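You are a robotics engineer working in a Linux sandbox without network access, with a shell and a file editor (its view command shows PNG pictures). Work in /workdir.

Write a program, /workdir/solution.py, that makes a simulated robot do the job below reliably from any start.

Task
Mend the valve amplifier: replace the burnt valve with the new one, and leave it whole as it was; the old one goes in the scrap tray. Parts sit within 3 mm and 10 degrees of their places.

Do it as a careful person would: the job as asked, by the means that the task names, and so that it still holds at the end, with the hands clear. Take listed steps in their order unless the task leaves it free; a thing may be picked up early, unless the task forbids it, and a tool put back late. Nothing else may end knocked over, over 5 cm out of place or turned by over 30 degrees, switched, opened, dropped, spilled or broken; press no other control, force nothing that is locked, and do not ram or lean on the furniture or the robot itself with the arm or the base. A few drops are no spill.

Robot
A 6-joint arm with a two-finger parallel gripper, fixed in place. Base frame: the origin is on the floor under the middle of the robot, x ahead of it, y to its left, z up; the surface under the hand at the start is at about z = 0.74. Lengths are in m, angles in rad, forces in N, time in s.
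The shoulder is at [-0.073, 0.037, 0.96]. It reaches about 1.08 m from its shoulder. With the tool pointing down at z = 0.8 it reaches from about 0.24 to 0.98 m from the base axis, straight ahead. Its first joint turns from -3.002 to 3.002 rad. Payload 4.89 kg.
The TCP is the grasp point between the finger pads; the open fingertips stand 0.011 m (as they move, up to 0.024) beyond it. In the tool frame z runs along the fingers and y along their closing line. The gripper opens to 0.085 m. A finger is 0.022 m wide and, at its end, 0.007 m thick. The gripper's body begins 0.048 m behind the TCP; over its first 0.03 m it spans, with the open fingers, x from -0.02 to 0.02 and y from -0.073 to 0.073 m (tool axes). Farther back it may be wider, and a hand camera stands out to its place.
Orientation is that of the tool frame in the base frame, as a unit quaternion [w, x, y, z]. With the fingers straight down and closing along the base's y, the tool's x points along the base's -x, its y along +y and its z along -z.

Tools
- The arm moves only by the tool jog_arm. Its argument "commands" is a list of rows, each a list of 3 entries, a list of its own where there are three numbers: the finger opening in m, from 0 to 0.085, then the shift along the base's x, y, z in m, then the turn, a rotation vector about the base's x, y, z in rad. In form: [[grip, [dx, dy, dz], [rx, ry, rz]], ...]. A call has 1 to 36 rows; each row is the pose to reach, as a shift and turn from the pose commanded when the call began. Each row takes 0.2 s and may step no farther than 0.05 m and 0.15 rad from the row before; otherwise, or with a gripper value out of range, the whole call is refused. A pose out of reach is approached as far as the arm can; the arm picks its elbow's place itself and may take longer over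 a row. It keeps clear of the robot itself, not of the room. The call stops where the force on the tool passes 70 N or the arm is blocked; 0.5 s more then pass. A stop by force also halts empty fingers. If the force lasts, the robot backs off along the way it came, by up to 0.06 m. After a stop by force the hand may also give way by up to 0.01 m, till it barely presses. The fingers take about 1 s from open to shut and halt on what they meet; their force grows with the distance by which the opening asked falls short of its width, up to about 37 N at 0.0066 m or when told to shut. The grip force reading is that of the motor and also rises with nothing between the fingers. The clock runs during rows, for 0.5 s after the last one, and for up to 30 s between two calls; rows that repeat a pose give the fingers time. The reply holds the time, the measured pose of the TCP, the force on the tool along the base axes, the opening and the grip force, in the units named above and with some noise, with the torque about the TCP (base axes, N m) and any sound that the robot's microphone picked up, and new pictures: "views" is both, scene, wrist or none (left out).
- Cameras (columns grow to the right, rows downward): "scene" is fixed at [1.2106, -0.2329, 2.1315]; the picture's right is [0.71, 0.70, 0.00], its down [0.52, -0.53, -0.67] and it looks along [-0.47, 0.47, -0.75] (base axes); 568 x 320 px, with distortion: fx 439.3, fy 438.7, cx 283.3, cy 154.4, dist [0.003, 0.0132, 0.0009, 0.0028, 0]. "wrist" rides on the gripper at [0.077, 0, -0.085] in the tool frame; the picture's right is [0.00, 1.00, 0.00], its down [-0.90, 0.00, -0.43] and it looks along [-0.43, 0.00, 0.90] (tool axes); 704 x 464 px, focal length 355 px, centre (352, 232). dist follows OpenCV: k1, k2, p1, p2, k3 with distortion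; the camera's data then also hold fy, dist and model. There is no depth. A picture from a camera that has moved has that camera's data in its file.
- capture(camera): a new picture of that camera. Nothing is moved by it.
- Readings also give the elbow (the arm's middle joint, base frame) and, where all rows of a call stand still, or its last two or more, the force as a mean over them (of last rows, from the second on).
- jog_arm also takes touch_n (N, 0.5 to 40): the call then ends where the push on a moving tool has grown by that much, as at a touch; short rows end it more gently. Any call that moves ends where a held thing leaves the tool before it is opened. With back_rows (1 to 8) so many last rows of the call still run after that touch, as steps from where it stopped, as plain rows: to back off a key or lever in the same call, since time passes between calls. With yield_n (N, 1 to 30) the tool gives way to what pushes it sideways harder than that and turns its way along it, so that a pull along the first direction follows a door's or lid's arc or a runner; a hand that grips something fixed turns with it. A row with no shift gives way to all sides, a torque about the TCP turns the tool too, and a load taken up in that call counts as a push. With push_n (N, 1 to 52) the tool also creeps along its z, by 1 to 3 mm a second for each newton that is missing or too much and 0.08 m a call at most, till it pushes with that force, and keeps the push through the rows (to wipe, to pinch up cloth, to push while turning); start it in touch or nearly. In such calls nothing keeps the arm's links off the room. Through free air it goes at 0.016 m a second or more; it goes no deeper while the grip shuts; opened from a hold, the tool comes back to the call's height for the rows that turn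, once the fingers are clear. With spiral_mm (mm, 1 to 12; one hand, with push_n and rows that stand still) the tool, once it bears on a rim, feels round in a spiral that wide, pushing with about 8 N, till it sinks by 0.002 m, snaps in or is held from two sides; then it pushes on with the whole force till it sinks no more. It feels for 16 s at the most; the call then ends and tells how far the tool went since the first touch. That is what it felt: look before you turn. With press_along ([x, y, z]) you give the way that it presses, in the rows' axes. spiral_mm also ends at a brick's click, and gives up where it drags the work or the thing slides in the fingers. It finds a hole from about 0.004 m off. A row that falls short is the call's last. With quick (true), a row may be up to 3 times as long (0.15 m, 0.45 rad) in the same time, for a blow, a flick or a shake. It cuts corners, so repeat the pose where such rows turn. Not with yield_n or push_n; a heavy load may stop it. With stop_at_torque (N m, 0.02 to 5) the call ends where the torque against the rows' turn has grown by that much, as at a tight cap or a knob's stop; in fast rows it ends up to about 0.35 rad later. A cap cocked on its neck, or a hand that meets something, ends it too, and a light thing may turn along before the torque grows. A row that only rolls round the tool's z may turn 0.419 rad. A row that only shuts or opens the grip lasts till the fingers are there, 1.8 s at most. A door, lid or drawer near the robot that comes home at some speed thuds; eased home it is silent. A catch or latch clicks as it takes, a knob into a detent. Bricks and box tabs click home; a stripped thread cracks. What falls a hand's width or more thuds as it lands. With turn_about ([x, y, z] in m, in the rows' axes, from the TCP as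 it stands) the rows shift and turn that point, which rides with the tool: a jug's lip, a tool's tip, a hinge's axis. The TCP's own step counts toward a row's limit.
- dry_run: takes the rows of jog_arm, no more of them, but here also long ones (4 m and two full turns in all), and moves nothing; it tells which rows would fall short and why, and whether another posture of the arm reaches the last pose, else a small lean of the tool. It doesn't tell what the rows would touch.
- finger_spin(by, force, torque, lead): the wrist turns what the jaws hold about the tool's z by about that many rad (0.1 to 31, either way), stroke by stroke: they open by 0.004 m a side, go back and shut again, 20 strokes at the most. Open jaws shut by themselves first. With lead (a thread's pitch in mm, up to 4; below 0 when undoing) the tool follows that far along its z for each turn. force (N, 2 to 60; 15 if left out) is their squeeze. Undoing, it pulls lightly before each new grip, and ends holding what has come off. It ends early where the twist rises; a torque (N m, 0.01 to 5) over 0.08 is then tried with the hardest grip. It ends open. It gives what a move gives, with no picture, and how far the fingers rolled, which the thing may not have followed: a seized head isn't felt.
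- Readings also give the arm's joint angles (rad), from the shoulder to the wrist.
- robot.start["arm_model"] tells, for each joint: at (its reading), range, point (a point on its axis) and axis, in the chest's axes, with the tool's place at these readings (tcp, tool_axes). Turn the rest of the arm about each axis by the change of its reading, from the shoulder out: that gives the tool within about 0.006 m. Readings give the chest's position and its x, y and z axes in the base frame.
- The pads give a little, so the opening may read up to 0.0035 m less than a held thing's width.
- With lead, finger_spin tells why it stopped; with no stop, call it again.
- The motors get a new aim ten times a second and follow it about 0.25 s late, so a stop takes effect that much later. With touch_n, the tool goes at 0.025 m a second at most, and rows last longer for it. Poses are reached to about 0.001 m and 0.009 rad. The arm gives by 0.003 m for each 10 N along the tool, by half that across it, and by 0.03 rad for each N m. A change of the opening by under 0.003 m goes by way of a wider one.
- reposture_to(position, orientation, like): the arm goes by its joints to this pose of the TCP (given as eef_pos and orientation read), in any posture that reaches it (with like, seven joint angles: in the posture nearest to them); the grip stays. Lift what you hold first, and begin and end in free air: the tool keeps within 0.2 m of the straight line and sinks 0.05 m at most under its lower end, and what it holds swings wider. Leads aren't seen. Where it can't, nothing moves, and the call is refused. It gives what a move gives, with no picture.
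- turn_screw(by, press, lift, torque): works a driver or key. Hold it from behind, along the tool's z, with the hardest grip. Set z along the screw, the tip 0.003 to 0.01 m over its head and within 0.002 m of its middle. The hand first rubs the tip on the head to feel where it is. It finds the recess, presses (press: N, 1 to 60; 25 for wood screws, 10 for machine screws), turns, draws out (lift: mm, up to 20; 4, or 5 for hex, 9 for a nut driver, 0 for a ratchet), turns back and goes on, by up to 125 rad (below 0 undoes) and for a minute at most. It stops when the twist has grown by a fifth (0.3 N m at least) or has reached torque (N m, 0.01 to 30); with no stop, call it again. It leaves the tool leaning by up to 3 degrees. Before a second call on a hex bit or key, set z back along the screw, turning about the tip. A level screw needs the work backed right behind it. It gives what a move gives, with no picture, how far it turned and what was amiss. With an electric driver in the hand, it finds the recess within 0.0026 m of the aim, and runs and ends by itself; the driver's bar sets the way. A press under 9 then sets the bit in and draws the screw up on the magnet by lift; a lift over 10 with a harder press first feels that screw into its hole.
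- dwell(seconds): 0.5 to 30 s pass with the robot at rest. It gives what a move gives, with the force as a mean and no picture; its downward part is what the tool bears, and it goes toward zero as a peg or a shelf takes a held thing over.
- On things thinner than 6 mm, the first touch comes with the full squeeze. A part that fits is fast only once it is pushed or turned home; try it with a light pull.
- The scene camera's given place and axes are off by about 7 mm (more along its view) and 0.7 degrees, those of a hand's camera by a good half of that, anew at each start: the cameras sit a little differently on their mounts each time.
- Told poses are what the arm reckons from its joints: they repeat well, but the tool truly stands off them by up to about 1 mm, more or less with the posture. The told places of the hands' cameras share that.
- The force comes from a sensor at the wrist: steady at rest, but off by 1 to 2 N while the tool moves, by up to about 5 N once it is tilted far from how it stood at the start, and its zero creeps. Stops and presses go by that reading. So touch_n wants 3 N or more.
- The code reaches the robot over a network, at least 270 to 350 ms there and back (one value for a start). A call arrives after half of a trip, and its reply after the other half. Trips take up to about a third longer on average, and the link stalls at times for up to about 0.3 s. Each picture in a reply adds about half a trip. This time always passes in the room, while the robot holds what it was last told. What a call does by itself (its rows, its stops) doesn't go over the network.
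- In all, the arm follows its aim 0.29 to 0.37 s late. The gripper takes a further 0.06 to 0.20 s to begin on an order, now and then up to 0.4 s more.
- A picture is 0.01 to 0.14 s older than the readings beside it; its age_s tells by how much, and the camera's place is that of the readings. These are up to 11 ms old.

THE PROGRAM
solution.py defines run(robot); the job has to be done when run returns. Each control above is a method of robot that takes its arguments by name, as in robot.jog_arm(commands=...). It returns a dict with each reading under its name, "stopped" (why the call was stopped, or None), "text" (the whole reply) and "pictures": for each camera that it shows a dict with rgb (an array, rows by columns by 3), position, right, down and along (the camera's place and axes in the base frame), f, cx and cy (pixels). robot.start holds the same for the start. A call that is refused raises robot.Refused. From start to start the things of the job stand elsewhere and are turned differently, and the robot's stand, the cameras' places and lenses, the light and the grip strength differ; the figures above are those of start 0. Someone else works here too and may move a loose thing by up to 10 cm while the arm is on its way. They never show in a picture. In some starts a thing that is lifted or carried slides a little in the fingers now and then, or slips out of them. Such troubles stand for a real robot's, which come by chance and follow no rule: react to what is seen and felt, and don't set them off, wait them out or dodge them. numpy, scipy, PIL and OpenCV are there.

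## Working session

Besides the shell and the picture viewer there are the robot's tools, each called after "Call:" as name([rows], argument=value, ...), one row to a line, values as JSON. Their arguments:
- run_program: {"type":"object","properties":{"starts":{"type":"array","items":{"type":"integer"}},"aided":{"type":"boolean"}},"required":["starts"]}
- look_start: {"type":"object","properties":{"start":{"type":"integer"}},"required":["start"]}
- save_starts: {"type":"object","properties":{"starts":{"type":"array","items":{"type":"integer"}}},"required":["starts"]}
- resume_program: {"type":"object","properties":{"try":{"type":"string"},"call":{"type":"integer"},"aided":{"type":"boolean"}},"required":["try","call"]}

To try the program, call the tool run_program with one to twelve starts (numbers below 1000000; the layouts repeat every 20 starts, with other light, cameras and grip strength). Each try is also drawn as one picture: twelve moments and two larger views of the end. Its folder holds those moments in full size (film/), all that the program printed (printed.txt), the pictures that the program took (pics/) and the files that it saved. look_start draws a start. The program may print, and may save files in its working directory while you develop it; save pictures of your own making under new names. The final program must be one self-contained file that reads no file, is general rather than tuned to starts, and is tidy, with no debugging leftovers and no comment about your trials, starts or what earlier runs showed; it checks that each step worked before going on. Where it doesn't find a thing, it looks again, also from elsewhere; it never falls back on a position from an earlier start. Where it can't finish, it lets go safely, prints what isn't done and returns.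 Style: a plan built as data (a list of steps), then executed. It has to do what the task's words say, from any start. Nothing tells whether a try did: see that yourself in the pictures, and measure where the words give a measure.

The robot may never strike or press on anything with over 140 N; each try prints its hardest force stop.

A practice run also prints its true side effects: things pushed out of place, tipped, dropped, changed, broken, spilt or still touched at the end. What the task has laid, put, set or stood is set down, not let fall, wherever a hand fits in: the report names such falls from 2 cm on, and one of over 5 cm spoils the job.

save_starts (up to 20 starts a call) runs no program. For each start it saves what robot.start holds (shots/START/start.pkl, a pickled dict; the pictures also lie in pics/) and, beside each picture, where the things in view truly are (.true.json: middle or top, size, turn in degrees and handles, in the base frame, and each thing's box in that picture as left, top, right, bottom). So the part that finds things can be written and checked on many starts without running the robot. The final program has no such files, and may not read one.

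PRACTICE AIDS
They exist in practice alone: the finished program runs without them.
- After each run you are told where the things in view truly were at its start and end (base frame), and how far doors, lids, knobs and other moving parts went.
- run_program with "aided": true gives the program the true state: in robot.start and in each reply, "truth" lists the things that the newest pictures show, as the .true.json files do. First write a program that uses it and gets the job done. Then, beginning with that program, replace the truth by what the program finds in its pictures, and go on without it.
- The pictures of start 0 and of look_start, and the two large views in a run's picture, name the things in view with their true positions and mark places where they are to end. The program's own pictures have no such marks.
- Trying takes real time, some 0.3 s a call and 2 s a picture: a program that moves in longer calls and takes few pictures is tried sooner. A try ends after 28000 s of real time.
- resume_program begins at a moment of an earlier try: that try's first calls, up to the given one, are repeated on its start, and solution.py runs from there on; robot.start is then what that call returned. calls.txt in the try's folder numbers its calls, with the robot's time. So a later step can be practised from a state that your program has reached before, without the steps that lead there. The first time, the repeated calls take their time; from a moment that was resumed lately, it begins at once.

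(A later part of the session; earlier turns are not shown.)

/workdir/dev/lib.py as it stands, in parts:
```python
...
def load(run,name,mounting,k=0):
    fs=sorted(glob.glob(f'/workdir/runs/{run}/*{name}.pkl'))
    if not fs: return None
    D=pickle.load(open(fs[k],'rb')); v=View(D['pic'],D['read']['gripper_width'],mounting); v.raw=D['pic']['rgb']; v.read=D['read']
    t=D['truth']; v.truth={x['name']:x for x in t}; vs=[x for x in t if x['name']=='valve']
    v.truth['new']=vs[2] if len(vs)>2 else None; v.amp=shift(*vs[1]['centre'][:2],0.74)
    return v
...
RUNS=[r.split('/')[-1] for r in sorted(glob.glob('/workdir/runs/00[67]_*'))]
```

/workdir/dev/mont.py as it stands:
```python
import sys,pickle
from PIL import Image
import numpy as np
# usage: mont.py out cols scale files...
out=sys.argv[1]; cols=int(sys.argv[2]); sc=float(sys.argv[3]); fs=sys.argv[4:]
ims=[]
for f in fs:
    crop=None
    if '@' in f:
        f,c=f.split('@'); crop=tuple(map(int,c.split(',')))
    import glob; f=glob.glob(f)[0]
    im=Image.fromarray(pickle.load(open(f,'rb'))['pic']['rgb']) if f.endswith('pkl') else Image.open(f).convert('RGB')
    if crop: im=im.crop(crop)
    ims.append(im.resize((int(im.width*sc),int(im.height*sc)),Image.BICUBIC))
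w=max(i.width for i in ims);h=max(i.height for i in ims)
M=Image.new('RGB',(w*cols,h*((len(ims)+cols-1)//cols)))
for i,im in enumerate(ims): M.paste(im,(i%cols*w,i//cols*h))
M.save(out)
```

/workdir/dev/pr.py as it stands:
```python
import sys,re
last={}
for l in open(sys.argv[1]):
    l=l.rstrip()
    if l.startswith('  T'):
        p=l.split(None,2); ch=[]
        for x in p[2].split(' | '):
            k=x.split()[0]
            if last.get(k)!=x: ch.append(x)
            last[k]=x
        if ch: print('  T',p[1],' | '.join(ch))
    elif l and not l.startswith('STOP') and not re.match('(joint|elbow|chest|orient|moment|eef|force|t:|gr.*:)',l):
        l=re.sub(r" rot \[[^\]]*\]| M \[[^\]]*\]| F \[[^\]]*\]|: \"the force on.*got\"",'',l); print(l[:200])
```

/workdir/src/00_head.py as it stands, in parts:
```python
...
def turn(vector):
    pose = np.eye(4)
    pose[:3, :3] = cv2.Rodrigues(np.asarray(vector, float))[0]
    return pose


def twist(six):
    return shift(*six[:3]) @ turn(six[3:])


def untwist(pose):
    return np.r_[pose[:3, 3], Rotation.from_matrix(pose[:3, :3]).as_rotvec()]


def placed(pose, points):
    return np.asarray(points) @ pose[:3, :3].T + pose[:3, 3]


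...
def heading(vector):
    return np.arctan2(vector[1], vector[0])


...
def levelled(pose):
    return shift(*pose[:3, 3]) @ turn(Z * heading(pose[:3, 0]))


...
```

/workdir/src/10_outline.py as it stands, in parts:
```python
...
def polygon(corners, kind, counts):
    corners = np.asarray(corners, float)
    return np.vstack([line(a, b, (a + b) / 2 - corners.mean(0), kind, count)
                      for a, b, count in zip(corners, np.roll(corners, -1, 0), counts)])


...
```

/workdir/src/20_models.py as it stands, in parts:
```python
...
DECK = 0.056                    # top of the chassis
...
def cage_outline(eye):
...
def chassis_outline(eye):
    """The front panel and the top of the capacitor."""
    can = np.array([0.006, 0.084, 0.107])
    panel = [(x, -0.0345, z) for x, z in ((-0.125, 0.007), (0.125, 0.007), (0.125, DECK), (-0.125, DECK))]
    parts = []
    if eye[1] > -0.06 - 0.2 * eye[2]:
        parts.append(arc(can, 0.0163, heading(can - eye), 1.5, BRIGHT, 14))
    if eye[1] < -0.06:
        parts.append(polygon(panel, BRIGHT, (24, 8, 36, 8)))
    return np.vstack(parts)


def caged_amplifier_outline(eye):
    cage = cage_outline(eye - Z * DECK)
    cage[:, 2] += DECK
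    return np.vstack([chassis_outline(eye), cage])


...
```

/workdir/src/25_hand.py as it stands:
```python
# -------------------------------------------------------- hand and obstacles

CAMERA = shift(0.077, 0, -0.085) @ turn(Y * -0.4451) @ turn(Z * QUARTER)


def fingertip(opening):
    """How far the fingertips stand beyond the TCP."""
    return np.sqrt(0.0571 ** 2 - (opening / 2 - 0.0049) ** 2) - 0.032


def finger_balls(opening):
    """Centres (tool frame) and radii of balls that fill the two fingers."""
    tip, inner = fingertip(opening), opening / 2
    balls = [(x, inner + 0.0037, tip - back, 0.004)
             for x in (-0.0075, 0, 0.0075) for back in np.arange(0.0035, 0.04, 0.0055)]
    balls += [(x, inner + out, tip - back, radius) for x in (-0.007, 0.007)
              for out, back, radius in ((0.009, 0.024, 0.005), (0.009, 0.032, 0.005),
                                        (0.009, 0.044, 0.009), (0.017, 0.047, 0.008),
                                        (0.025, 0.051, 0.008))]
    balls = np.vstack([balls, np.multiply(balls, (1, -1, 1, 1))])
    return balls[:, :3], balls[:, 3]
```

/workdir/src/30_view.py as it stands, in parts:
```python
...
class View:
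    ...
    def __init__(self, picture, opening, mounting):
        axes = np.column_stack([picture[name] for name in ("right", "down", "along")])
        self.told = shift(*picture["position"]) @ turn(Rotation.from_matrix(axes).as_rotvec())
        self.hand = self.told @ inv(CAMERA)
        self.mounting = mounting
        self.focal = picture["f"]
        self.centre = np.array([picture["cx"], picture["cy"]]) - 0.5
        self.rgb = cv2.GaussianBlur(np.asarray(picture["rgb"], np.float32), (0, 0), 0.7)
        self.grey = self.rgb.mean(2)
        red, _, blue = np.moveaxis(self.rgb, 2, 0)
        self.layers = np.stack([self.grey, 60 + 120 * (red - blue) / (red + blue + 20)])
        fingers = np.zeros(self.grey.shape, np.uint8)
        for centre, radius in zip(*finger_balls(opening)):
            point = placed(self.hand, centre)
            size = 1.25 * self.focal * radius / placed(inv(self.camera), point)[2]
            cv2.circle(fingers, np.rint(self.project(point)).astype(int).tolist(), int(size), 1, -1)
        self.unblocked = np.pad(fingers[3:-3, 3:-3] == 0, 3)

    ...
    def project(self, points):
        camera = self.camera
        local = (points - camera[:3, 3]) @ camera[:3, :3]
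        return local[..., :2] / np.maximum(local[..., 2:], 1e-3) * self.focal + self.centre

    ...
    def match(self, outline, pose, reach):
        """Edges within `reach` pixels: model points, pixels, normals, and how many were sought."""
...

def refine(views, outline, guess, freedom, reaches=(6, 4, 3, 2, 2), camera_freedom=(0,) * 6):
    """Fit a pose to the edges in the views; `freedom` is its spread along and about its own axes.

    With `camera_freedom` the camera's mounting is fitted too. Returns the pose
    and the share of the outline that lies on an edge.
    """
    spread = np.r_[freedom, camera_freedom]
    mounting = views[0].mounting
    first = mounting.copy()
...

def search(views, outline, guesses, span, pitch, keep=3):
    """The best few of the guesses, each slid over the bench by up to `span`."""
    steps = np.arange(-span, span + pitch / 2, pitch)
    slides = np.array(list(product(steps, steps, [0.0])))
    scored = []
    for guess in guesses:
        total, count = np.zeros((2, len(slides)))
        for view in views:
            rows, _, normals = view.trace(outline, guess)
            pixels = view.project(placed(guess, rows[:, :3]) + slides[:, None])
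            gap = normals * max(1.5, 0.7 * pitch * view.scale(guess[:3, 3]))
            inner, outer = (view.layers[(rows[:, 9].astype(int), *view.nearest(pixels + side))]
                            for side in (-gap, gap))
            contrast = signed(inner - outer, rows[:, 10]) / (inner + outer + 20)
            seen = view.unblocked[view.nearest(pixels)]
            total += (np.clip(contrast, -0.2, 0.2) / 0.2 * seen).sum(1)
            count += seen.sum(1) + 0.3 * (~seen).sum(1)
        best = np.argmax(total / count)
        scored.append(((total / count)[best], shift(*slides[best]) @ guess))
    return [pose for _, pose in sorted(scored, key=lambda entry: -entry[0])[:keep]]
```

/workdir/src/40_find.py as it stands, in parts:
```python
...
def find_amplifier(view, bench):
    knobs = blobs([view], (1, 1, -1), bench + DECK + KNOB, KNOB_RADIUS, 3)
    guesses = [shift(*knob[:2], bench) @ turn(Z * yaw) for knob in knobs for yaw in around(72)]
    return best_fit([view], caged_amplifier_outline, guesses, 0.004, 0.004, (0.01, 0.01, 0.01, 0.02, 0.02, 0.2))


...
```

View /tmp/a.png

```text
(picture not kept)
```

```bash
cd /workdir; ls pics runs/002_start2 runs/003_start2 runs/004_start2 shots/0 shots/0/pics | head -120; python3 - <<'E'
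import json,glob
for s in range(20):
    d={}
    for f in glob.glob(f'shots/{s}/pics/*.true.json'):
        t=json.load(open(f))
        if s==0: print(json.dumps(t)[:1800])
E
```

```text
pics:

runs/002_start2:
calls.txt
film
film.png
front.pkl
leaf.pkl
leaf2.pkl
pics
printed.txt
side.pkl
side0.pkl
solution.py
top.pkl
top2.pkl
v1.pkl
v2.pkl

runs/003_start2:
b0.pkl
b1.pkl
b2.pkl
b3.pkl
b3s.pkl
calls.txt
film
film.png
k0.pkl
k1.pkl
k2.pkl
k2s.pkl
k3.pkl
k4.pkl
pics
printed.txt
solution.py

runs/004_start2:
calls.txt
film
film.png
g0.pkl
g0s.pkl
g1.pkl
g2.pkl
g3.pkl
g3s.pkl
pics
printed.txt
s0.pkl
s1.pkl
s2.pkl
so1.pkl
so2.pkl
solution.py

shots/0:
pics
start.pkl

shots/0/pics:
000_scene.json
000_scene.png
000_scene.true.json
000_wrist.json
000_wrist.png
000_wrist.true.json
{"time_s": 0.0, "things": [{"name": "valve", "centre": [0.472, 0.57, 0.832], "size": [0.032, 0.032, 0.092], "yaw": 0.0, "tilt": 0, "foot_top_z": [0.786, 0.878]}, {"name": "valve", "centre": [0.53, 0.57, 0.832], "size": [0.032, 0.032, 0.092], "yaw": 0.0, "tilt": 0, "foot_top_z": [0.786, 0.878]}, {"name": "valve", "centre": [0.479, 0.462, 0.786], "size": [0.032, 0.032, 0.092], "yaw": 72.0, "tilt": 0, "foot_top_z": [0.74, 0.832], "box": [286, 358, 310, 409]}, {"name": "valve cage", "centre": [0.53, 0.57, 0.854], "size": [0.213, 0.056, 0.116], "yaw": 0.0, "tilt": 0, "foot_top_z": [0.796, 0.912], "box": [344, 362, 386, 463]}, {"name": "burnt valve", "centre": [0.588, 0.57, 0.832], "size": [0.032, 0.032, 0.092], "yaw": 0.0, "tilt": 0, "foot_top_z": [0.786, 0.878]}, {"name": "scrap", "top": [0.68, 0.43, 0.744], "size": [0.134, 0.079], "yaw": 0.0}, {"name": "blue power lead", "centre": [0.04, 0.722, 0.742], "corners": [[0.027, 0.636, 0.742], [0.054, 0.637, 0.742], [0.057, 0.82, 0.745], [0.023, 0.82, 0.745]],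 "top_z": 0.745, "box": [414, 81, 573, 118]}, {"name": "orange power lead", "centre": [0.11, 0.752, 0.742], "corners": [[0.099, 0.636, 0.742], [0.122, 0.635, 0.742], [0.127, 0.88, 0.745], [0.093, 0.88, 0.745]], "top_z": 0.745, "box": [411, 139, 605, 172]}, {"name": "green power plug", "centre": [-0.013, 0.78, 0.745], "size": [0.01, 0.01, 0.044], "yaw": 0.0, "tilt": 90, "foot_top_z": [0.739, 0.751], "box": [529, 46, 567, 56]}]}
{"time_s": 0.0, "things": [{"name": "valve", "centre": [0.472, 0.57, 0.832], "size": [0.032, 0.032, 0.092], "yaw": 0.0, "tilt": 0, "foot_top_z": [0.786, 0.878], "box": [285, 169, 292, 181]}, {"name": "valve", "centre": [0.53, 0.57, 0.832], "size": [0.032, 0.032, 0.092], "yaw": 0.0, "tilt": 0, "foot_top_z": [0.786, 0.878], "box": [295, 177, 304, 190]}, {"name": "valve", "centre": [0.479, 0.462, 0.786], "size": [0.032, 0.032, 0.092], "yaw": 72.0, "tilt": 0, "foot_top_z": [0.74, 0.832], "box": [266, 188, 274, 205]}, {"name": "valve cage", "centre": [0.53, 0.57, 0.854], "size": [0.213, 0.056, 0.116], "yaw": 0.0, "tilt": 0, "foot_top_z": [0.796, 0.912], "box": [278, 155, 323, 204]}, {"name": "burnt valve", "centre": [0.588, 0.57, 0.832], "size": [0.032, 0.032, 0.092], "yaw": 0.0, "tilt": 0, "foot_top_z": [0.786, 0.878], "box": [307, 185, 313, 198]}, {"name": "scrap", "top": [0.68, 0.43, 0.744], "size": [0.134, 0.079], "yaw": 0.0}, {"name": "blue power lead", "centre": [0.04, 0.722, 0.742], "corners": [[0.027, 0.636, 0.742], [0.054, 0.637, 0.742], [0.057, 0.82, 0.745], [0.023, 0.82, 0.745]], "top_z": 0.745, "box": [228, 105, 263, 128]}, {"name": "orange power lead", "centre": [0.11, 0.752, 0.742], "corners": [[0.099, 0.636, 0.742], [0.122, 0.635, 0.742], [0.127, 0.88, 0.745], [0.093, 0.88, 0.745]], "top_z": 0.745, "box": [239, 106, 282, 135]}, {"name": "green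 power plug", "centre": [-0.013, 0.78, 0.745], "size": [0.01, 0.01, 0.044], "yaw": 0.0, "tilt": 90, "foot_top_z": [0.739, 0.751]}]}
```

```bash
cd /workdir && python3 - <<'E'
import json,glob,pickle,numpy as np
np.set_printoptions(precision=3,suppress=True)
for s in range(20):
    t=json.load(open(f'shots/{s}/pics/000_scene.true.json'))['things']
    S=pickle.load(open(f'shots/{s}/start.pkl','rb'))
    v=[x for x in t if x['name']=='valve']; a=np.array(v[1]['centre']); a[2]=0
    tr=[x for x in t if x['name']=='scrap'][0]
    print(s,'amp',a[:2],'new',np.array(v[2]['centre'])-a,v[2]['yaw'],v[2]['tilt'],'tray',(np.array(tr['top'])-a)[:2],tr['yaw'],'hand',np.array(S['eef_pos']),np.array(S['orientation']),'chest',np.array(S['chest position']))
print(S['arm_model'])
print(S.keys())
E
python3 dev/mont.py /tmp/a.png 2 1.2 runs/002_start2/leaf.pkl runs/002_start2/leaf2.pkl
```

```text
0 amp [0.53 0.57] new [-0.051 -0.108  0.786] 72.0 0 tray [ 0.15 -0.14] 0.0 hand [0.077 0.555 1.12 ] [0. 0. 1. 0.] chest [-0.    0.    0.96]
1 amp [0.43 0.47] new [-0.051 -0.178  0.755] 49.0 92 tray [ 0.15 -0.14] 0.0 hand [0.102 0.452 1.044] [0.001 0.    1.    0.001] chest [0.   0.   0.96]
2 amp [0.48 0.62] new [-0.046 -0.087  0.786] 28.0 0 tray [ 0.15 -0.14] 0.0 hand [0.419 0.296 1.108] [0.    0.001 1.    0.   ] chest [0.   0.   0.96]
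3 amp [0.58 0.57] new [-0.044 -0.09   0.786] 177.0 0 tray [ 0.15 -0.14] 0.0 hand [0.334 0.404 1.063] [0.    0.001 1.    0.   ] chest [ 0.   -0.    0.96]
4 amp [0.48 0.62] new [-0.038 -0.09   0.755] -70.0 92 tray [ 0.15 -0.14] 0.0 hand [0.234 0.436 1.051] [-0.001  0.     1.    -0.002] chest [ 0.   -0.    0.96]
5 amp [0.63 0.57] new [-0.074 -0.137  0.786] -32.0 0 tray [ 0.015 -0.144] 95.0 hand [0.277 0.558 1.06 ] [-0.001  0.     1.     0.   ] chest [-0.   -0.    0.96]
6 amp [0.48 0.52] new [-0.252 -0.141  0.786] -123.0 0 tray [ 0.15 -0.14] 0.0 hand [0.102 0.452 1.089] [0. 0. 1. 0.] chest [0.   0.   0.96]
7 amp [0.48 0.47] new [ 0.026 -0.105  0.786] 44.0 0 tray [ 0.15 -0.14] 0.0 hand [0.504 0.343 1.054] [0. 0. 1. 0.] chest [-0.   -0.    0.96]
8 amp [0.53 0.57] new [-0.251 -0.043  0.786] -175.0 0 tray [ 0.15 -0.14] 0.0 hand [0.56  0.019 1.063] [0.001 0.    1.    0.   ] chest [-0.   -0.    0.96]
9 amp [0.58 0.62] new [-0.092 -0.147  0.786] 143.0 0 tray [ 0.15 -0.14] 0.0 hand [0.533 0.175 1.04 ] [ 0.001  0.001  1.    -0.001] chest [-0.   -0.    0.96]
10 amp [0.53 0.57] new [-0.282 -0.038  0.786] -142.0 0 tray [ 0.019 -0.126] 8.0 hand [0.098 0.442 1.103] [0. 0. 1. 0.] chest [ 0.   -0.    0.96]
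11 amp [0.43 0.57] new [-0.287 -0.165  0.786] -156.0 0 tray [ 0.05  -0.118] -174.0 hand [0.549 0.116 1.018] [0. 0. 1. 0.] chest [-0.    0.    0.96]
12 amp [0.43 0.67] new [-0.014 -0.146  0.786] -143.0 0 tray [ 0.15 -0.14] 0.0 hand [0.286 0.326 1.084] [0.001 0.    1.    0.   ] chest [ 0.   -0.    0.96]
13 amp [0.53 0.52] new [-0.237 -0.043  0.786] 75.0 0 tray [-0.027 -0.143] -132.0 hand [0.154 0.524 1.113] [ 0.     0.001  1.    -0.001] chest [-0.   -0.    0.96]
14 amp [0.48 0.67] new [-0.021 -0.109  0.786] 79.0 0 tray [ 0.15 -0.14] 0.0 hand [0.519 0.358 1.093] [-0.001  0.001  1.     0.   ] chest [-0.   -0.    0.96]
15 amp [0.53 0.52] new [-0.157  0.071  0.756] 154.0 92 tray [ 0.15 -0.14] 0.0 hand [0.44  0.434 1.1  ] [0. 0. 1. 0.] chest [-0.    0.    0.96]
16 amp [0.58 0.67] new [-0.297 -0.07   0.786] -38.0 0 tray [ 0.01  -0.147] -96.0 hand [0.078 0.608 1.038] [0. 0. 1. 0.] chest [ 0.   -0.    0.96]
17 amp [0.58 0.52] new [-0.271 -0.054  0.786] -139.0 0 tray [ 0.15 -0.14] 0.0 hand [0.551 0.052 1.12 ] [0.001 0.001 1.    0.   ] chest [-0.    0.    0.96]
18 amp [0.43 0.62] new [-0.258 -0.095  0.786] -61.0 0 tray [ 0.15 -0.14] 0.0 hand [0.11  0.517 1.022] [0. 0. 1. 0.] chest [ 0.   -0.    0.96]
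19 amp [0.58 0.62] new [-0.081 -0.11   0.786] 124.0 0 tray [ 0.15 -0.14] 0.0 hand [0.487 0.255 1.112] [ 0.001 -0.001  1.     0.   ] chest [ 0.   -0.    0.96]
{'at': [0.26651, -0.02775, 0.0, 1.67691, 1.65003, 1.57149, 0.26512], 'range': [[-2.96706, 2.96706], [-1.65806, 1.95477], [0.0, 0.0], [0.03491, 2.86234], [-1.15192, 4.76475], [-2.96706, 2.96706], [-3.05433, 3.05433]], 'point': [[0.06, 0.0, 0.0], [0.0237, 0.1331, 0.0], [0.0237, 0.1331, 0.0], [0.0467, 0.0036, 0.4248], [0.4237, 0.1066, 0.3942], [0.3903, 0.2291, 0.3942], [0.4869, 0.2554, 0.2943]], 'axis': [[0.0, 0.0, 1.0], [-0.2634, 0.9647, 0.0], [0.0, 0.0, 0.0], [-0.2634, 0.9647, 0.0], [0.2634, -0.9647, 0.0], [-0.9647, -0.2634, -0.001], [0.0011, -0.0005, -1.0]], 'slides': [False, False, False, False, False, False, False], 'tcp': [0.487, 0.2553, 0.1523], 'tool_axes': [[-1.0, -0.0014, -0.0011], [-0.0014, 1.0, -0.0005], [0.0011, -0.0005, -1.0]]}
dict_keys(['stopped', 'text', 't', 'eef_pos', 'orientation', 'force', 'moment', 'gripper_width', 'grasp_force', 'joint angles', 'elbow', 'chest position', 'chest axes', 'pictures', 'arm_model'])
```

View /tmp/a.png

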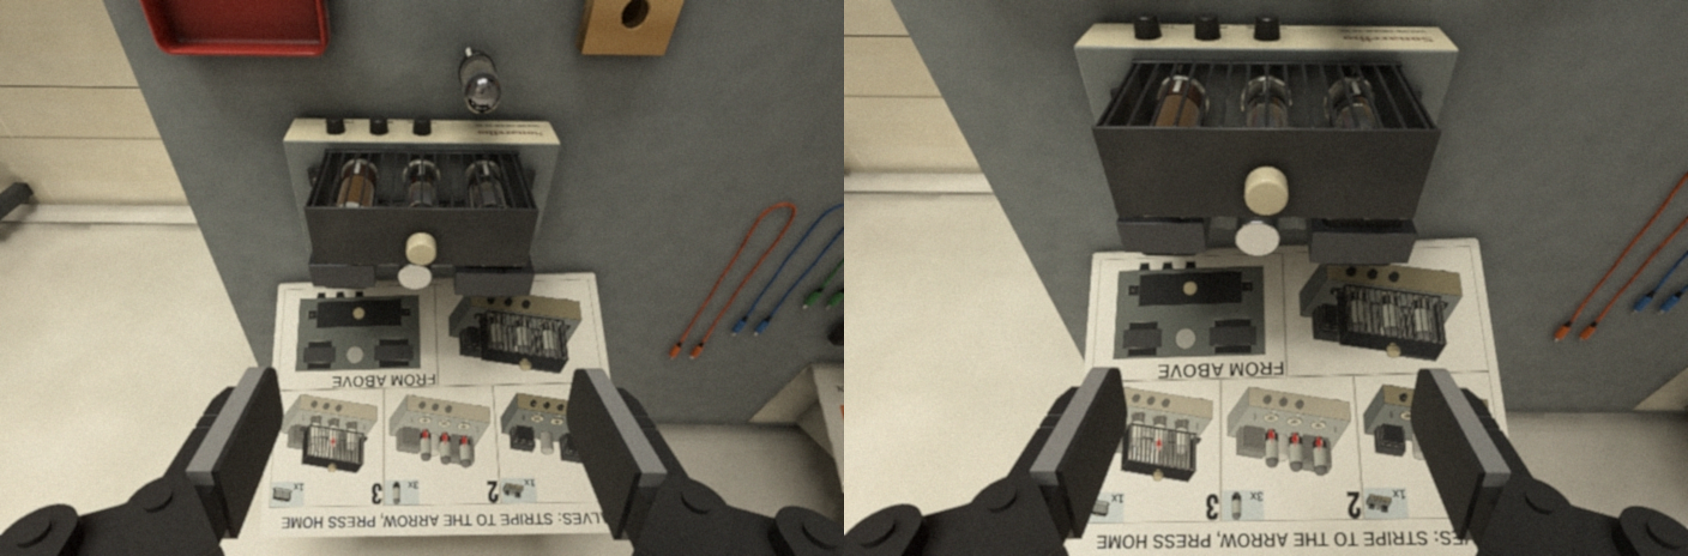

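```bash
cd /workdir && python3 dev/mont.py /tmp/a.png 3 0.8 'runs/007_start9/*m0.pkl' 'runs/007_start10/*m1.pkl' 'runs/007_start10/*m2.pkl' 'runs/007_start10/*m5.pkl' 'runs/007_start10/*m6.pkl' 'runs/007_start10/*m10.pkl' 'runs/007_start10/*b0.pkl' 'runs/007_start10/*b3.pkl' 'runs/007_start10/*t1.pkl'; for r in runs/00[67]_*; do echo $r $(grep -c "left the tool" $r/printed.txt); done | grep -v ' 0'; python3 dev/pr.py runs/007_start8/printed.txt | tail -14
```

```text
runs/006_start2 2
runs/007_start13 2
runs/007_start16 4
runs/007_start17 6
runs/007_start19 2
runs/007_start8 2
lift t 117.9 p [0.2789, 0.5266, 0.9794] err [-0.1 -0.4 -0.6] w 0.0288 35.0 {}
  T m4 new [0.279, 0.527, 0.947] -175.0 1
carry t 124.8 p [0.5876, 0.5692, 0.9792] err [-0.4 -0.8 -0.8] w 0.0288 34.5 {}
  T m5 new [0.588, 0.568, 0.946] 0.0 1
carry t 127.3 p [0.5879, 0.5696, 0.8892] err [-0.1 -0.4 -0.8] w 0.0288 34.8 {}
  T m6 new [0.588, 0.568, 0.857] 0.0 1
touch t 132.6 p [0.5879, 0.5713, 0.8647] err [0. 0. 0.] w 0.0288 35.2 {'heard': 'snap', 'stopped in row 13'}
  T m7 new [0.588, 0.57, 0.832] 0.0 0
push t 136.3 p [0.5879, 0.5713, 0.8646] err [0. 0. 0.] w 0.0288 35.5 {'mean force': [-3.77, -2.74, 17.62]}
mean force: [-3.77, -2.74, 17.62]
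open t 138.9 p [0.5883, 0.5724, 0.864] err [ 0.4  1.1 -0.6] w 0.0444 0.1 {'mean force': [-0.29, 0.14, 0.44]}
lift t 156.5 p [0.0805, 0.5082, 0.9799] err [0. 0. 0.] w 0.0 25.0 {'stopped in row 8': 'the held thing left the tool; the commanded pose is now the measured one'}
carry t 160.8 p [0.5297, 0.5692, 1.0143] err [-0.3 -0.8 -0.7] w 0.0 25.3 {}
  T r3 cage [0.081, 0.513, 0.798] 3.0 0Traceback (most recent call last):
  File "/workdir/dev/mont.py", line 11, in <module>
    import glob; f=glob.glob(f)[0]
                   ~~~~~~~~~~~~^^^
IndexError: list index out of range
```

View /tmp/a.png

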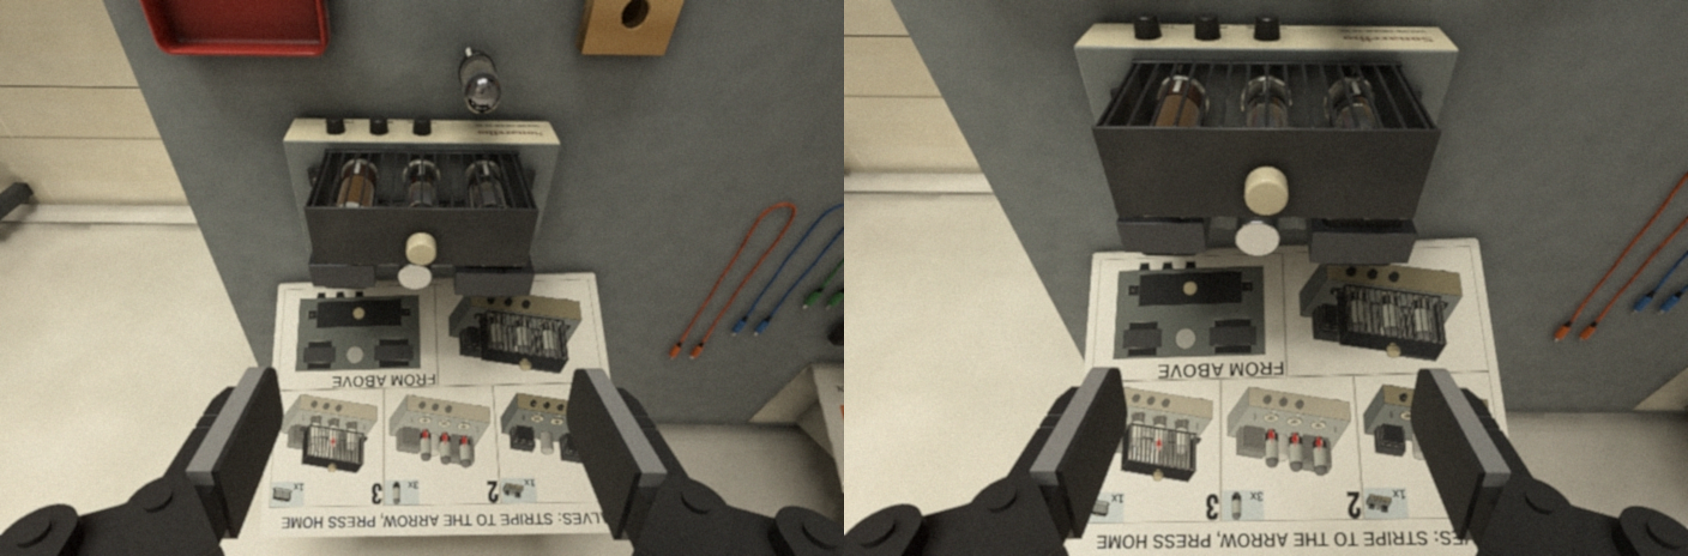

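```bash
cd /workdir && python3 dev/mont.py /tmp/a.png 3 0.75 'runs/007_start10/*m0.pkl' 'runs/007_start10/*m1.pkl' 'runs/007_start10/*m2.pkl' 'runs/007_start10/*m5.pkl' 'runs/007_start10/*m6.pkl' 'runs/007_start10/*m10.pkl' 'runs/007_start10/*b0.pkl' 'runs/007_start10/*b3.pkl' 'runs/007_start10/*t1.pkl'; for r in 006_start2 007_start13 007_start16 007_start17 007_start19; do echo $r; python3 dev/pr.py runs/$r/printed.txt | grep -B1 -A2 "left the" | cut -c1-150; done
```

```text
006_start2
open t 129.9 p [0.5385, 0.619, 0.8653] err [-0.1  0.   0. ] w 0.0444 0.0 {'mean force': [-0.29, -0.05, 0.32]}
lift t 147.2 p [0.0299, 0.5595, 0.9625] err [0. 0. 0.] w 0.0 21.2 {'stopped in row 8': 'the held thing left the tool; the commanded pose is now the me
carry t 151.4 p [0.4795, 0.6194, 1.0138] err [-0.5 -0.6 -1.2] w 0.0 21.1 {}
  T r3 cage [0.029, 0.557, 0.798] 0.0 0
007_start13
lift t 157.6 p [0.0801, 0.4604, 1.0154] err [ 0.1 -0.6  0.4] w 0.0076 0.8 {'heard': 'thud'}
carry t 158.6 p [0.0803, 0.4603, 1.0159] err [0. 0. 0.] w 0.0 33.6 {'stopped in row 1': 'the held thing left the tool; the commanded pose is now the m
  T r3 cage [0.115, 0.384, 0.768] -9.0 90
007_start16
pull t 76.6 p [0.6408, 0.6618, 0.9173] err [ 2.8    -1.4243 37.396 ] w 0.0 18.3 {'stops so far': '2, the hardest at 88 N'}
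pull t 78.4 p [0.6367, 0.6632, 0.9189] err [0. 0. 0.] w 0.0 22.5 {'stops so far': '2, the hardest at 88 N', 'stopped in row 4': 'the held thing left t
tray heading -1.6755160819145565
carry t 84.2 p [0.587, 0.4951, 0.9714] err [-0.0832 -0.1488  1.4   ] w 0.0 22.3 {'stops so far': '2, the hardest at 88 N'}
--
  T r2 new [0.65, 0.666, 0.907] 2.0 92
lift t 163.6 p [0.5828, 0.6681, 0.922] err [0. 0. 0.] w 0.022 16.0 {'stops so far': '2, the hardest at 88 N', 'stopped in row 5': 'the held thing left
carry t 165.3 p [0.5814, 0.6697, 1.016] err [ 1.4 -0.3  1. ] w 0.022 27.5 {'heard': 'pop', 'stops so far': '2, the hardest at 88 N'}
  T r3 new [0.654, 0.667, 1.001] 0.0 92 | cage [0.581, 0.67, 0.948] 0.0 1
007_start17
  T None new [0.309, 0.466, 0.786] -139.0 0 | cage [0.58, 0.52, 0.854] 0.0 0 | old [0.638, 0.52, 0.832] 0.0 0 | tray [0.73, 0.38, 0.744] 0.0 None
lift t 43.3 p [0.5794, 0.5202, 0.9825] err [0. 0. 0.] w 0.0 20.7 {'heard': 'pop', 'stopped in row 9': 'the held thing left the tool; the commanded pos
over t 46.8 p [0.3098, 0.5202, 1.0162] err [-0.2  0.2  1.2] w 0.0 21.1 {}
over t 49.2 p [0.13, 0.4597, 0.9807] err [ 0.  -0.3  0.7] w 0.0 21.1 {}
--
  T r2 new [0.632, 0.507, 0.907] 5.0 92
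lift t 145.1 p [0.5896, 0.5186, 0.9249] err [0. 0. 0.] w 0.0391 18.0 {'stops so far': '4, the hardest at 88 N', 'stopped in row 3': 'the held thing le
carry t 146.5 p [0.5815, 0.5192, 0.9418] err [0. 0. 0.] w 0.0 18.1 {'stops so far': '4, the hardest at 88 N', 'stopped in row 3': 'the held thing left
  T r3 new [0.632, 0.507, 0.908] 5.0 92
down t 150.9 p [0.5762, 0.5216, 0.936] err [0. 0. 0.] w 0.0 18.3 {'stops so far': '4, the hardest at 88 N', 'stopped in row 8'}
007_start19
lift t 142.2 p [0.1303, 0.5597, 1.015] err [-0.7 -0.3  0. ] w 0.0 16.7 {'heard': 'thud'}
carry t 143.2 p [0.1312, 0.5596, 1.0152] err [0. 0. 0.] w 0.0 16.5 {'stopped in row 1': 'the held thing left the tool; the commanded pose is now the m
  T r3 cage [0.131, 0.469, 0.768] -2.0 90
```

View /tmp/a.png

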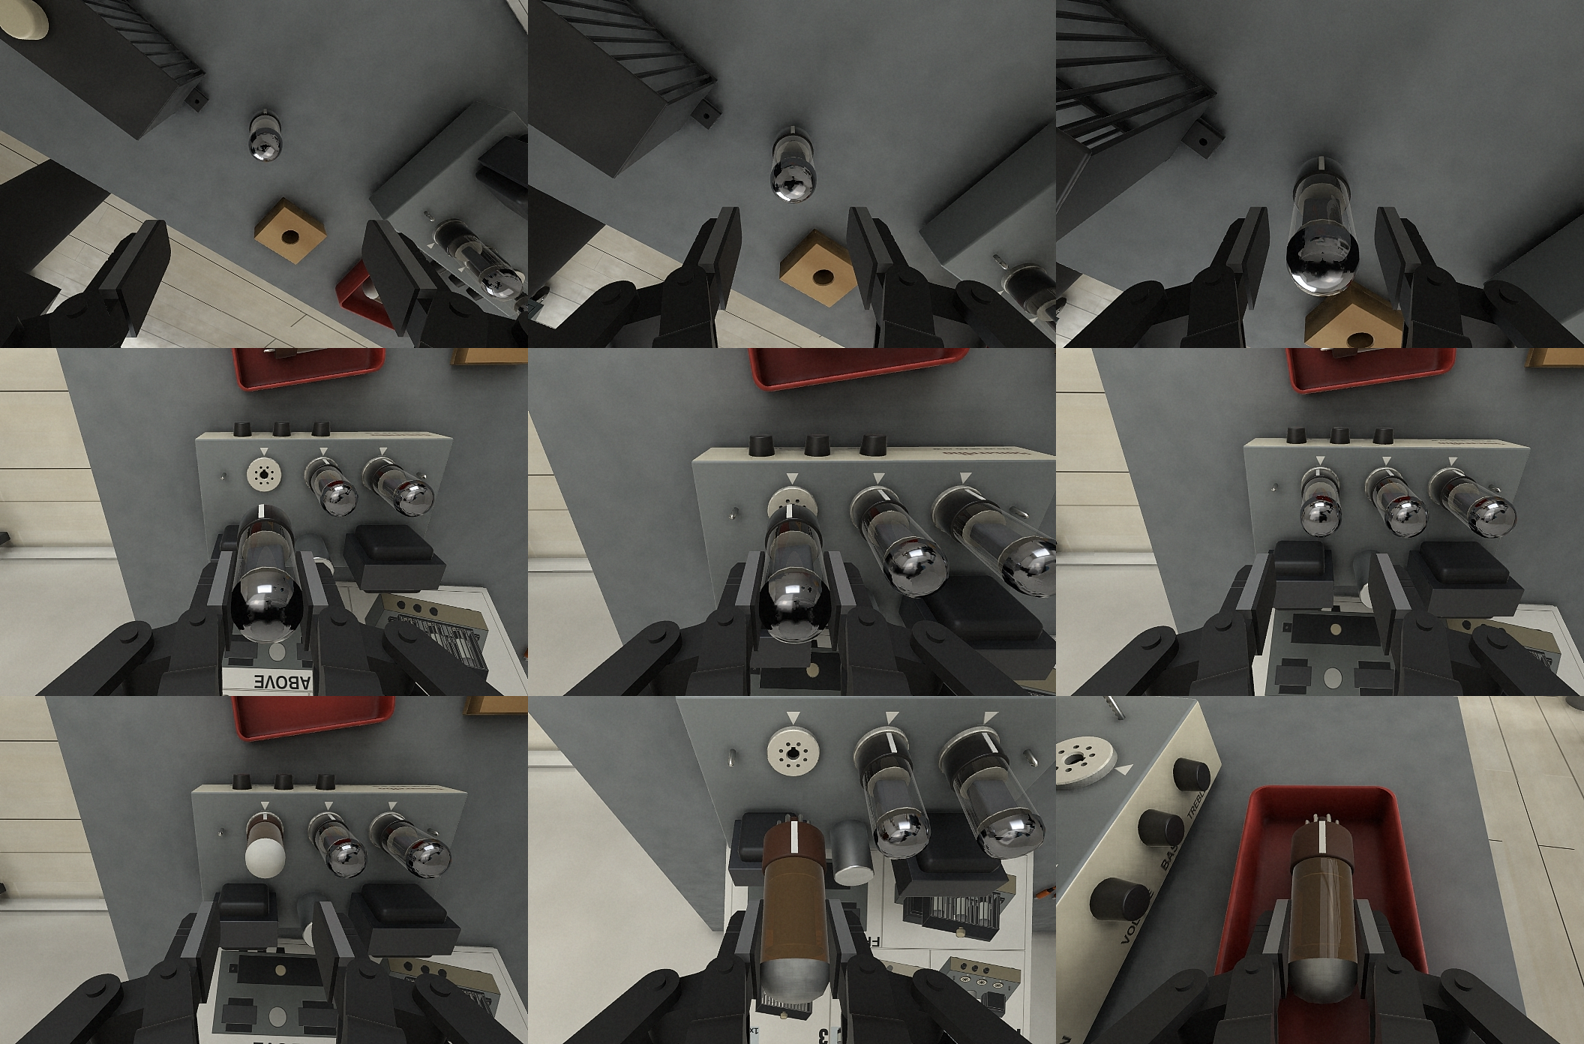

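```bash
cd /workdir && python3 - <<'E'
import re
def sub(f,a,b):
    s=open(f).read(); assert a in s,(f,a); open(f,'w').write(s.replace(a,b))
sub('src/20_models.py','''    can = np.array([0.006, 0.084, 0.107])
    panel = [(x, -0.0345, z)''','''    can = np.array([0.006, 0.085, 0.106])
    panel = [(x, -0.034, z)''')
sub('src/20_models.py','''    cage = cage_outline(eye - Z * DECK)
    cage[:, 2] += DECK
''','''    cage = cage_outline(eye - Z * DECK)
    cage = cage[cage[:, 2] > 0]
    cage[:, 2] += DECK
''')
open('src/25_hand.py','a').write('''def pad_outline(opening):
    """The light sides of the two finger pads, in the tool frame."""
    pad = np.array([(0.011, opening / 2 + out, fingertip(opening) - back) for out, back in
                    ((0.0014, 0.0385), (0.0067, 0.0385), (0.0067, 0.0045), (0.0014, 0.0045))])
    return np.vstack([polygon(pad * (1, side, 1), BRIGHT, (4, 10, 0, 10)) for side in (1, -1)])


''')
s=open('src/30_view.py').read()
a=s.index('def refine'); b=s.index('def search')
s=s[:a]+'''def refine(views, outline, guess, freedom, reaches=(6, 4, 3, 2, 2), calibrate=False):
    """Fit a pose to the edges in the views; `freedom` is its spread along and about its own axes.

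    With `calibrate` the camera's mounting is fitted too, with the finger pads as
    fixed marks. Returns the pose and the share of the outline that lies on an edge.
    """
    spread = np.r_[freedom, np.repeat((0.005, 0.008), 3) * calibrate]
    mounting = views[0].mounting
    first = mounting.copy()
    state = np.zeros(12)

    def sights(trial):
        mounting[:] = first @ twist((trial * spread)[6:])
        return ([(view, outline, guess @ twist((trial * spread)[:6])) for view in views]
                + [(view, view.pads, view.hand) for view in views if calibrate])

    def misses(trial):
        return np.concatenate([((view.project(placed(pose, points)) - pixels) * normals).sum(1)
                               for (view, _, pose), (points, pixels, normals, _) in zip(sights(trial), matches)])

    for reach in reaches:
        matches = [view.match(shape, pose, reach) for view, shape, pose in sights(state)]
        miss = misses(state)
        slopes = np.column_stack([(misses(state + 0.01 * unit) - miss) / 0.01 if free else 0 * miss
                                  for unit, free in zip(np.eye(12), spread)])
        change = np.zeros(12)
        for softness in np.geomspace(reach, reach / 4, 6):
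            weighted = slopes.T / (1 + ((miss + slopes @ change) / softness) ** 2) / softness ** 2 / 4
            change = -np.linalg.solve(weighted @ slopes + np.eye(12), weighted @ miss + state)
        state += change
        miss = misses(state)
    sought = sum(match[3] for match in matches)
    return guess @ twist((state * spread)[:6]), (np.abs(miss) < 1.2).sum() / max(sought, 30)


'''+s[b:]
s=s.replace('''        self.mounting = mounting
''','''        self.pads = lambda _: pad_outline(opening)
        self.mounting = mounting
''')
open('src/30_view.py','w').write(s)
E
cat > /tmp/t1.py <<'E'
exec(open('dev/lib.py').read())
C=pickle.load(open('dev/cal.pkl','rb'))
for r in RUNS:
    m=np.eye(4); t=time.time()
    s0=load(r,'s0',m); s1=load(r,'s1',m)
    out=[]
    for v in (s1,s0):
        amp,sup=find_amplifier(v,0.74)
        alt=refine([v],caged_amplifier_outline,amp@turn(Z*np.pi),(0.01, 0.01, 0.01, 0.02, 0.02, 0.2))
        ch=[refine([v],chassis_outline,p,(0.002,)*3+(0,)*3)[1] for p in (amp,alt[0])]
        out+=[round(np.degrees(heading(amp[:3,0]))),round(sup,2),round(alt[1],2),np.round(ch,2)]
    amp=levelled(amp); amp[2,3]=0.74
    if abs(heading(amp[:3,0]))>1: amp=amp@turn(Z*np.pi)
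    V=[s0]+[load(r,n,m) for n in ('c0','c1','c2')]
    amp,sup=refine(V,caged_amplifier_outline,amp,(0.01,0.01,0.001,0.001,0.001,0.05),(14,10,7,5,3,2,2),True)
    print(r,*out,round(sup,2),(untwist(inv(s0.amp)@amp)*1000).round(1),(untwist(inv(C[r])@m)*1000).round(1),round(time.time()-t,1))
E
python3 /tmp/t1.py
```

```text
006_start0 0 0.76 0.71 [0.91 0.1 ] 0 0.77 0.75 [0.93 0.1 ] 0.73 [ 0.4 -0.9 -0.9  0.4 -0.4  2.4] [ 0.1  0.1  0.1  0.7 -0.5 -0.2] 0.5
006_start2 0 0.72 0.66 [0.78 0.07] 0 0.78 0.72 [0.93 0.  ] 0.69 [ 0.  -0.1  0.1  0.5 -0.1 -0.8] [-0.2  0.8  0.3  1.5 -0.1  0.1] 0.5
006_start3 0 0.79 0.71 [0.83 0.1 ] 0 0.78 0.73 [0.93 0.1 ] 0.73 [ 0.2 -1.1 -0.2  0.6  0.3 -3.3] [ 0.   0.2 -0.1  0.6  0.5  2.1] 0.5
006_start4 0 0.77 0.7 [0.92 0.03] 0 0.78 0.73 [0.93 0.03] 0.73 [ 0.2 -1.  -0.7  0.1  0.3  1.8] [ 0.4 -0.1  0.1  0.  -1.5 -1.6] 0.5
007_start1 0 0.83 0.71 [0.93 0.07] 0 0.81 0.7 [0.93 0.  ] 0.76 [ 1.2 -1.5  1.1  0.6 -0.4  1.1] [ 0.1  0.3 -0.8 -0.3 -0.3 -1.5] 0.5
007_start10 0 0.86 0.7 [0.92 0.  ] 0 0.79 0.71 [0.94 0.03] 0.77 [-0.8  0.3  0.5  0.3 -0.   5.6] [-0.5  0.4 -0.6  0.5  1.4 -5.1] 0.5
007_start11 0 0.8 0.69 [0.93 0.07] 0 0.76 0.72 [0.93 0.  ] 0.74 [ 1.4 -0.9 -0.8  0.1 -0.1  3.5] [-0.2  0.4 -0.4  0.8  0.6 -2.6] 0.5
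007_start13 0 0.74 0.67 [0.93 0.  ] 0 0.78 0.73 [0.93 0.03] 0.74 [ 0.1 -1.2  0.   0.4 -0.1 -2. ] [ 0.3  0.1  0.1  0.4 -1.1  1. ] 0.5
007_start15 0 0.84 0.72 [0.93 0.1 ] 0 0.76 0.73 [0.93 0.03] 0.75 [ 1.4 -0.6  0.   0.2 -0.   0.8] [ 0.1  0.1 -0.6  0.2 -0.3 -2.1] 0.5
007_start16 0 0.82 0.68 [0.91 0.  ] 0 0.79 0.69 [0.94 0.03] 0.77 [-0.3 -1.4 -0.4  0.2  0.1 -3.3] [ 0.4 -0.1 -0.4  0.4 -0.8  3.6] 0.5
007_start17 0 0.76 0.67 [0.85 0.07] 0 0.79 0.76 [0.93 0.  ] 0.71 [ 0.6 -0.6 -0.2  0.7  0.1  1.6] [-0.4  0.1  0.1  0.4  1.4 -0.6] 0.5
007_start19 0 0.81 0.7 [0.91 0.03] 0 0.78 0.75 [0.93 0.03] 0.74 [ 0.   0.7 -0.7  0.4  0.4 -1.9] [ 0.2 -0.  -0.  -0.4 -0.5  2.7] 0.5
007_start5 1 0.78 0.69 [0.92 0.  ] 1 0.78 0.73 [0.93 0.  ] 0.72 [-0.9 -0.4 -0.2  0.7  0.2  4.9] [-0.7  0.9 -0.6  1.4  2.6 -4.8] 0.5
007_start6 1 0.72 0.66 [0.79 0.07] 1 0.8 0.76 [0.93 0.07] 0.74 [ 0.2 -0.6 -0.7  0.4 -0.8  8.6] [-0.4  0.   0.3  0.5  0.5 -7.4] 0.5
007_start8 0 0.76 0.67 [0.79 0.07] 0 0.82 0.73 [0.93 0.  ] 0.74 [ 0.3  1.9 -0.7  0.6 -0.3  1.6] [ 0.1 -0.2  0.2 -0.1 -0.3 -0.3] 0.5
007_start9 0 0.78 0.72 [0.92 0.1 ] 0 0.8 0.73 [0.93 0.13] 0.73 [ 2.8 -0.4 -0.3  0.4 -0.4  3.3] [-0.   0.8 -0.4  1.5  0.3 -3.3] 0.5
```

```bash
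cd /workdir && python3 dev/mont.py /tmp/a.png 3 1.0 shots/{0,3,6,9,12,15}/pics/000_scene.png
```

```text
(no output)
```

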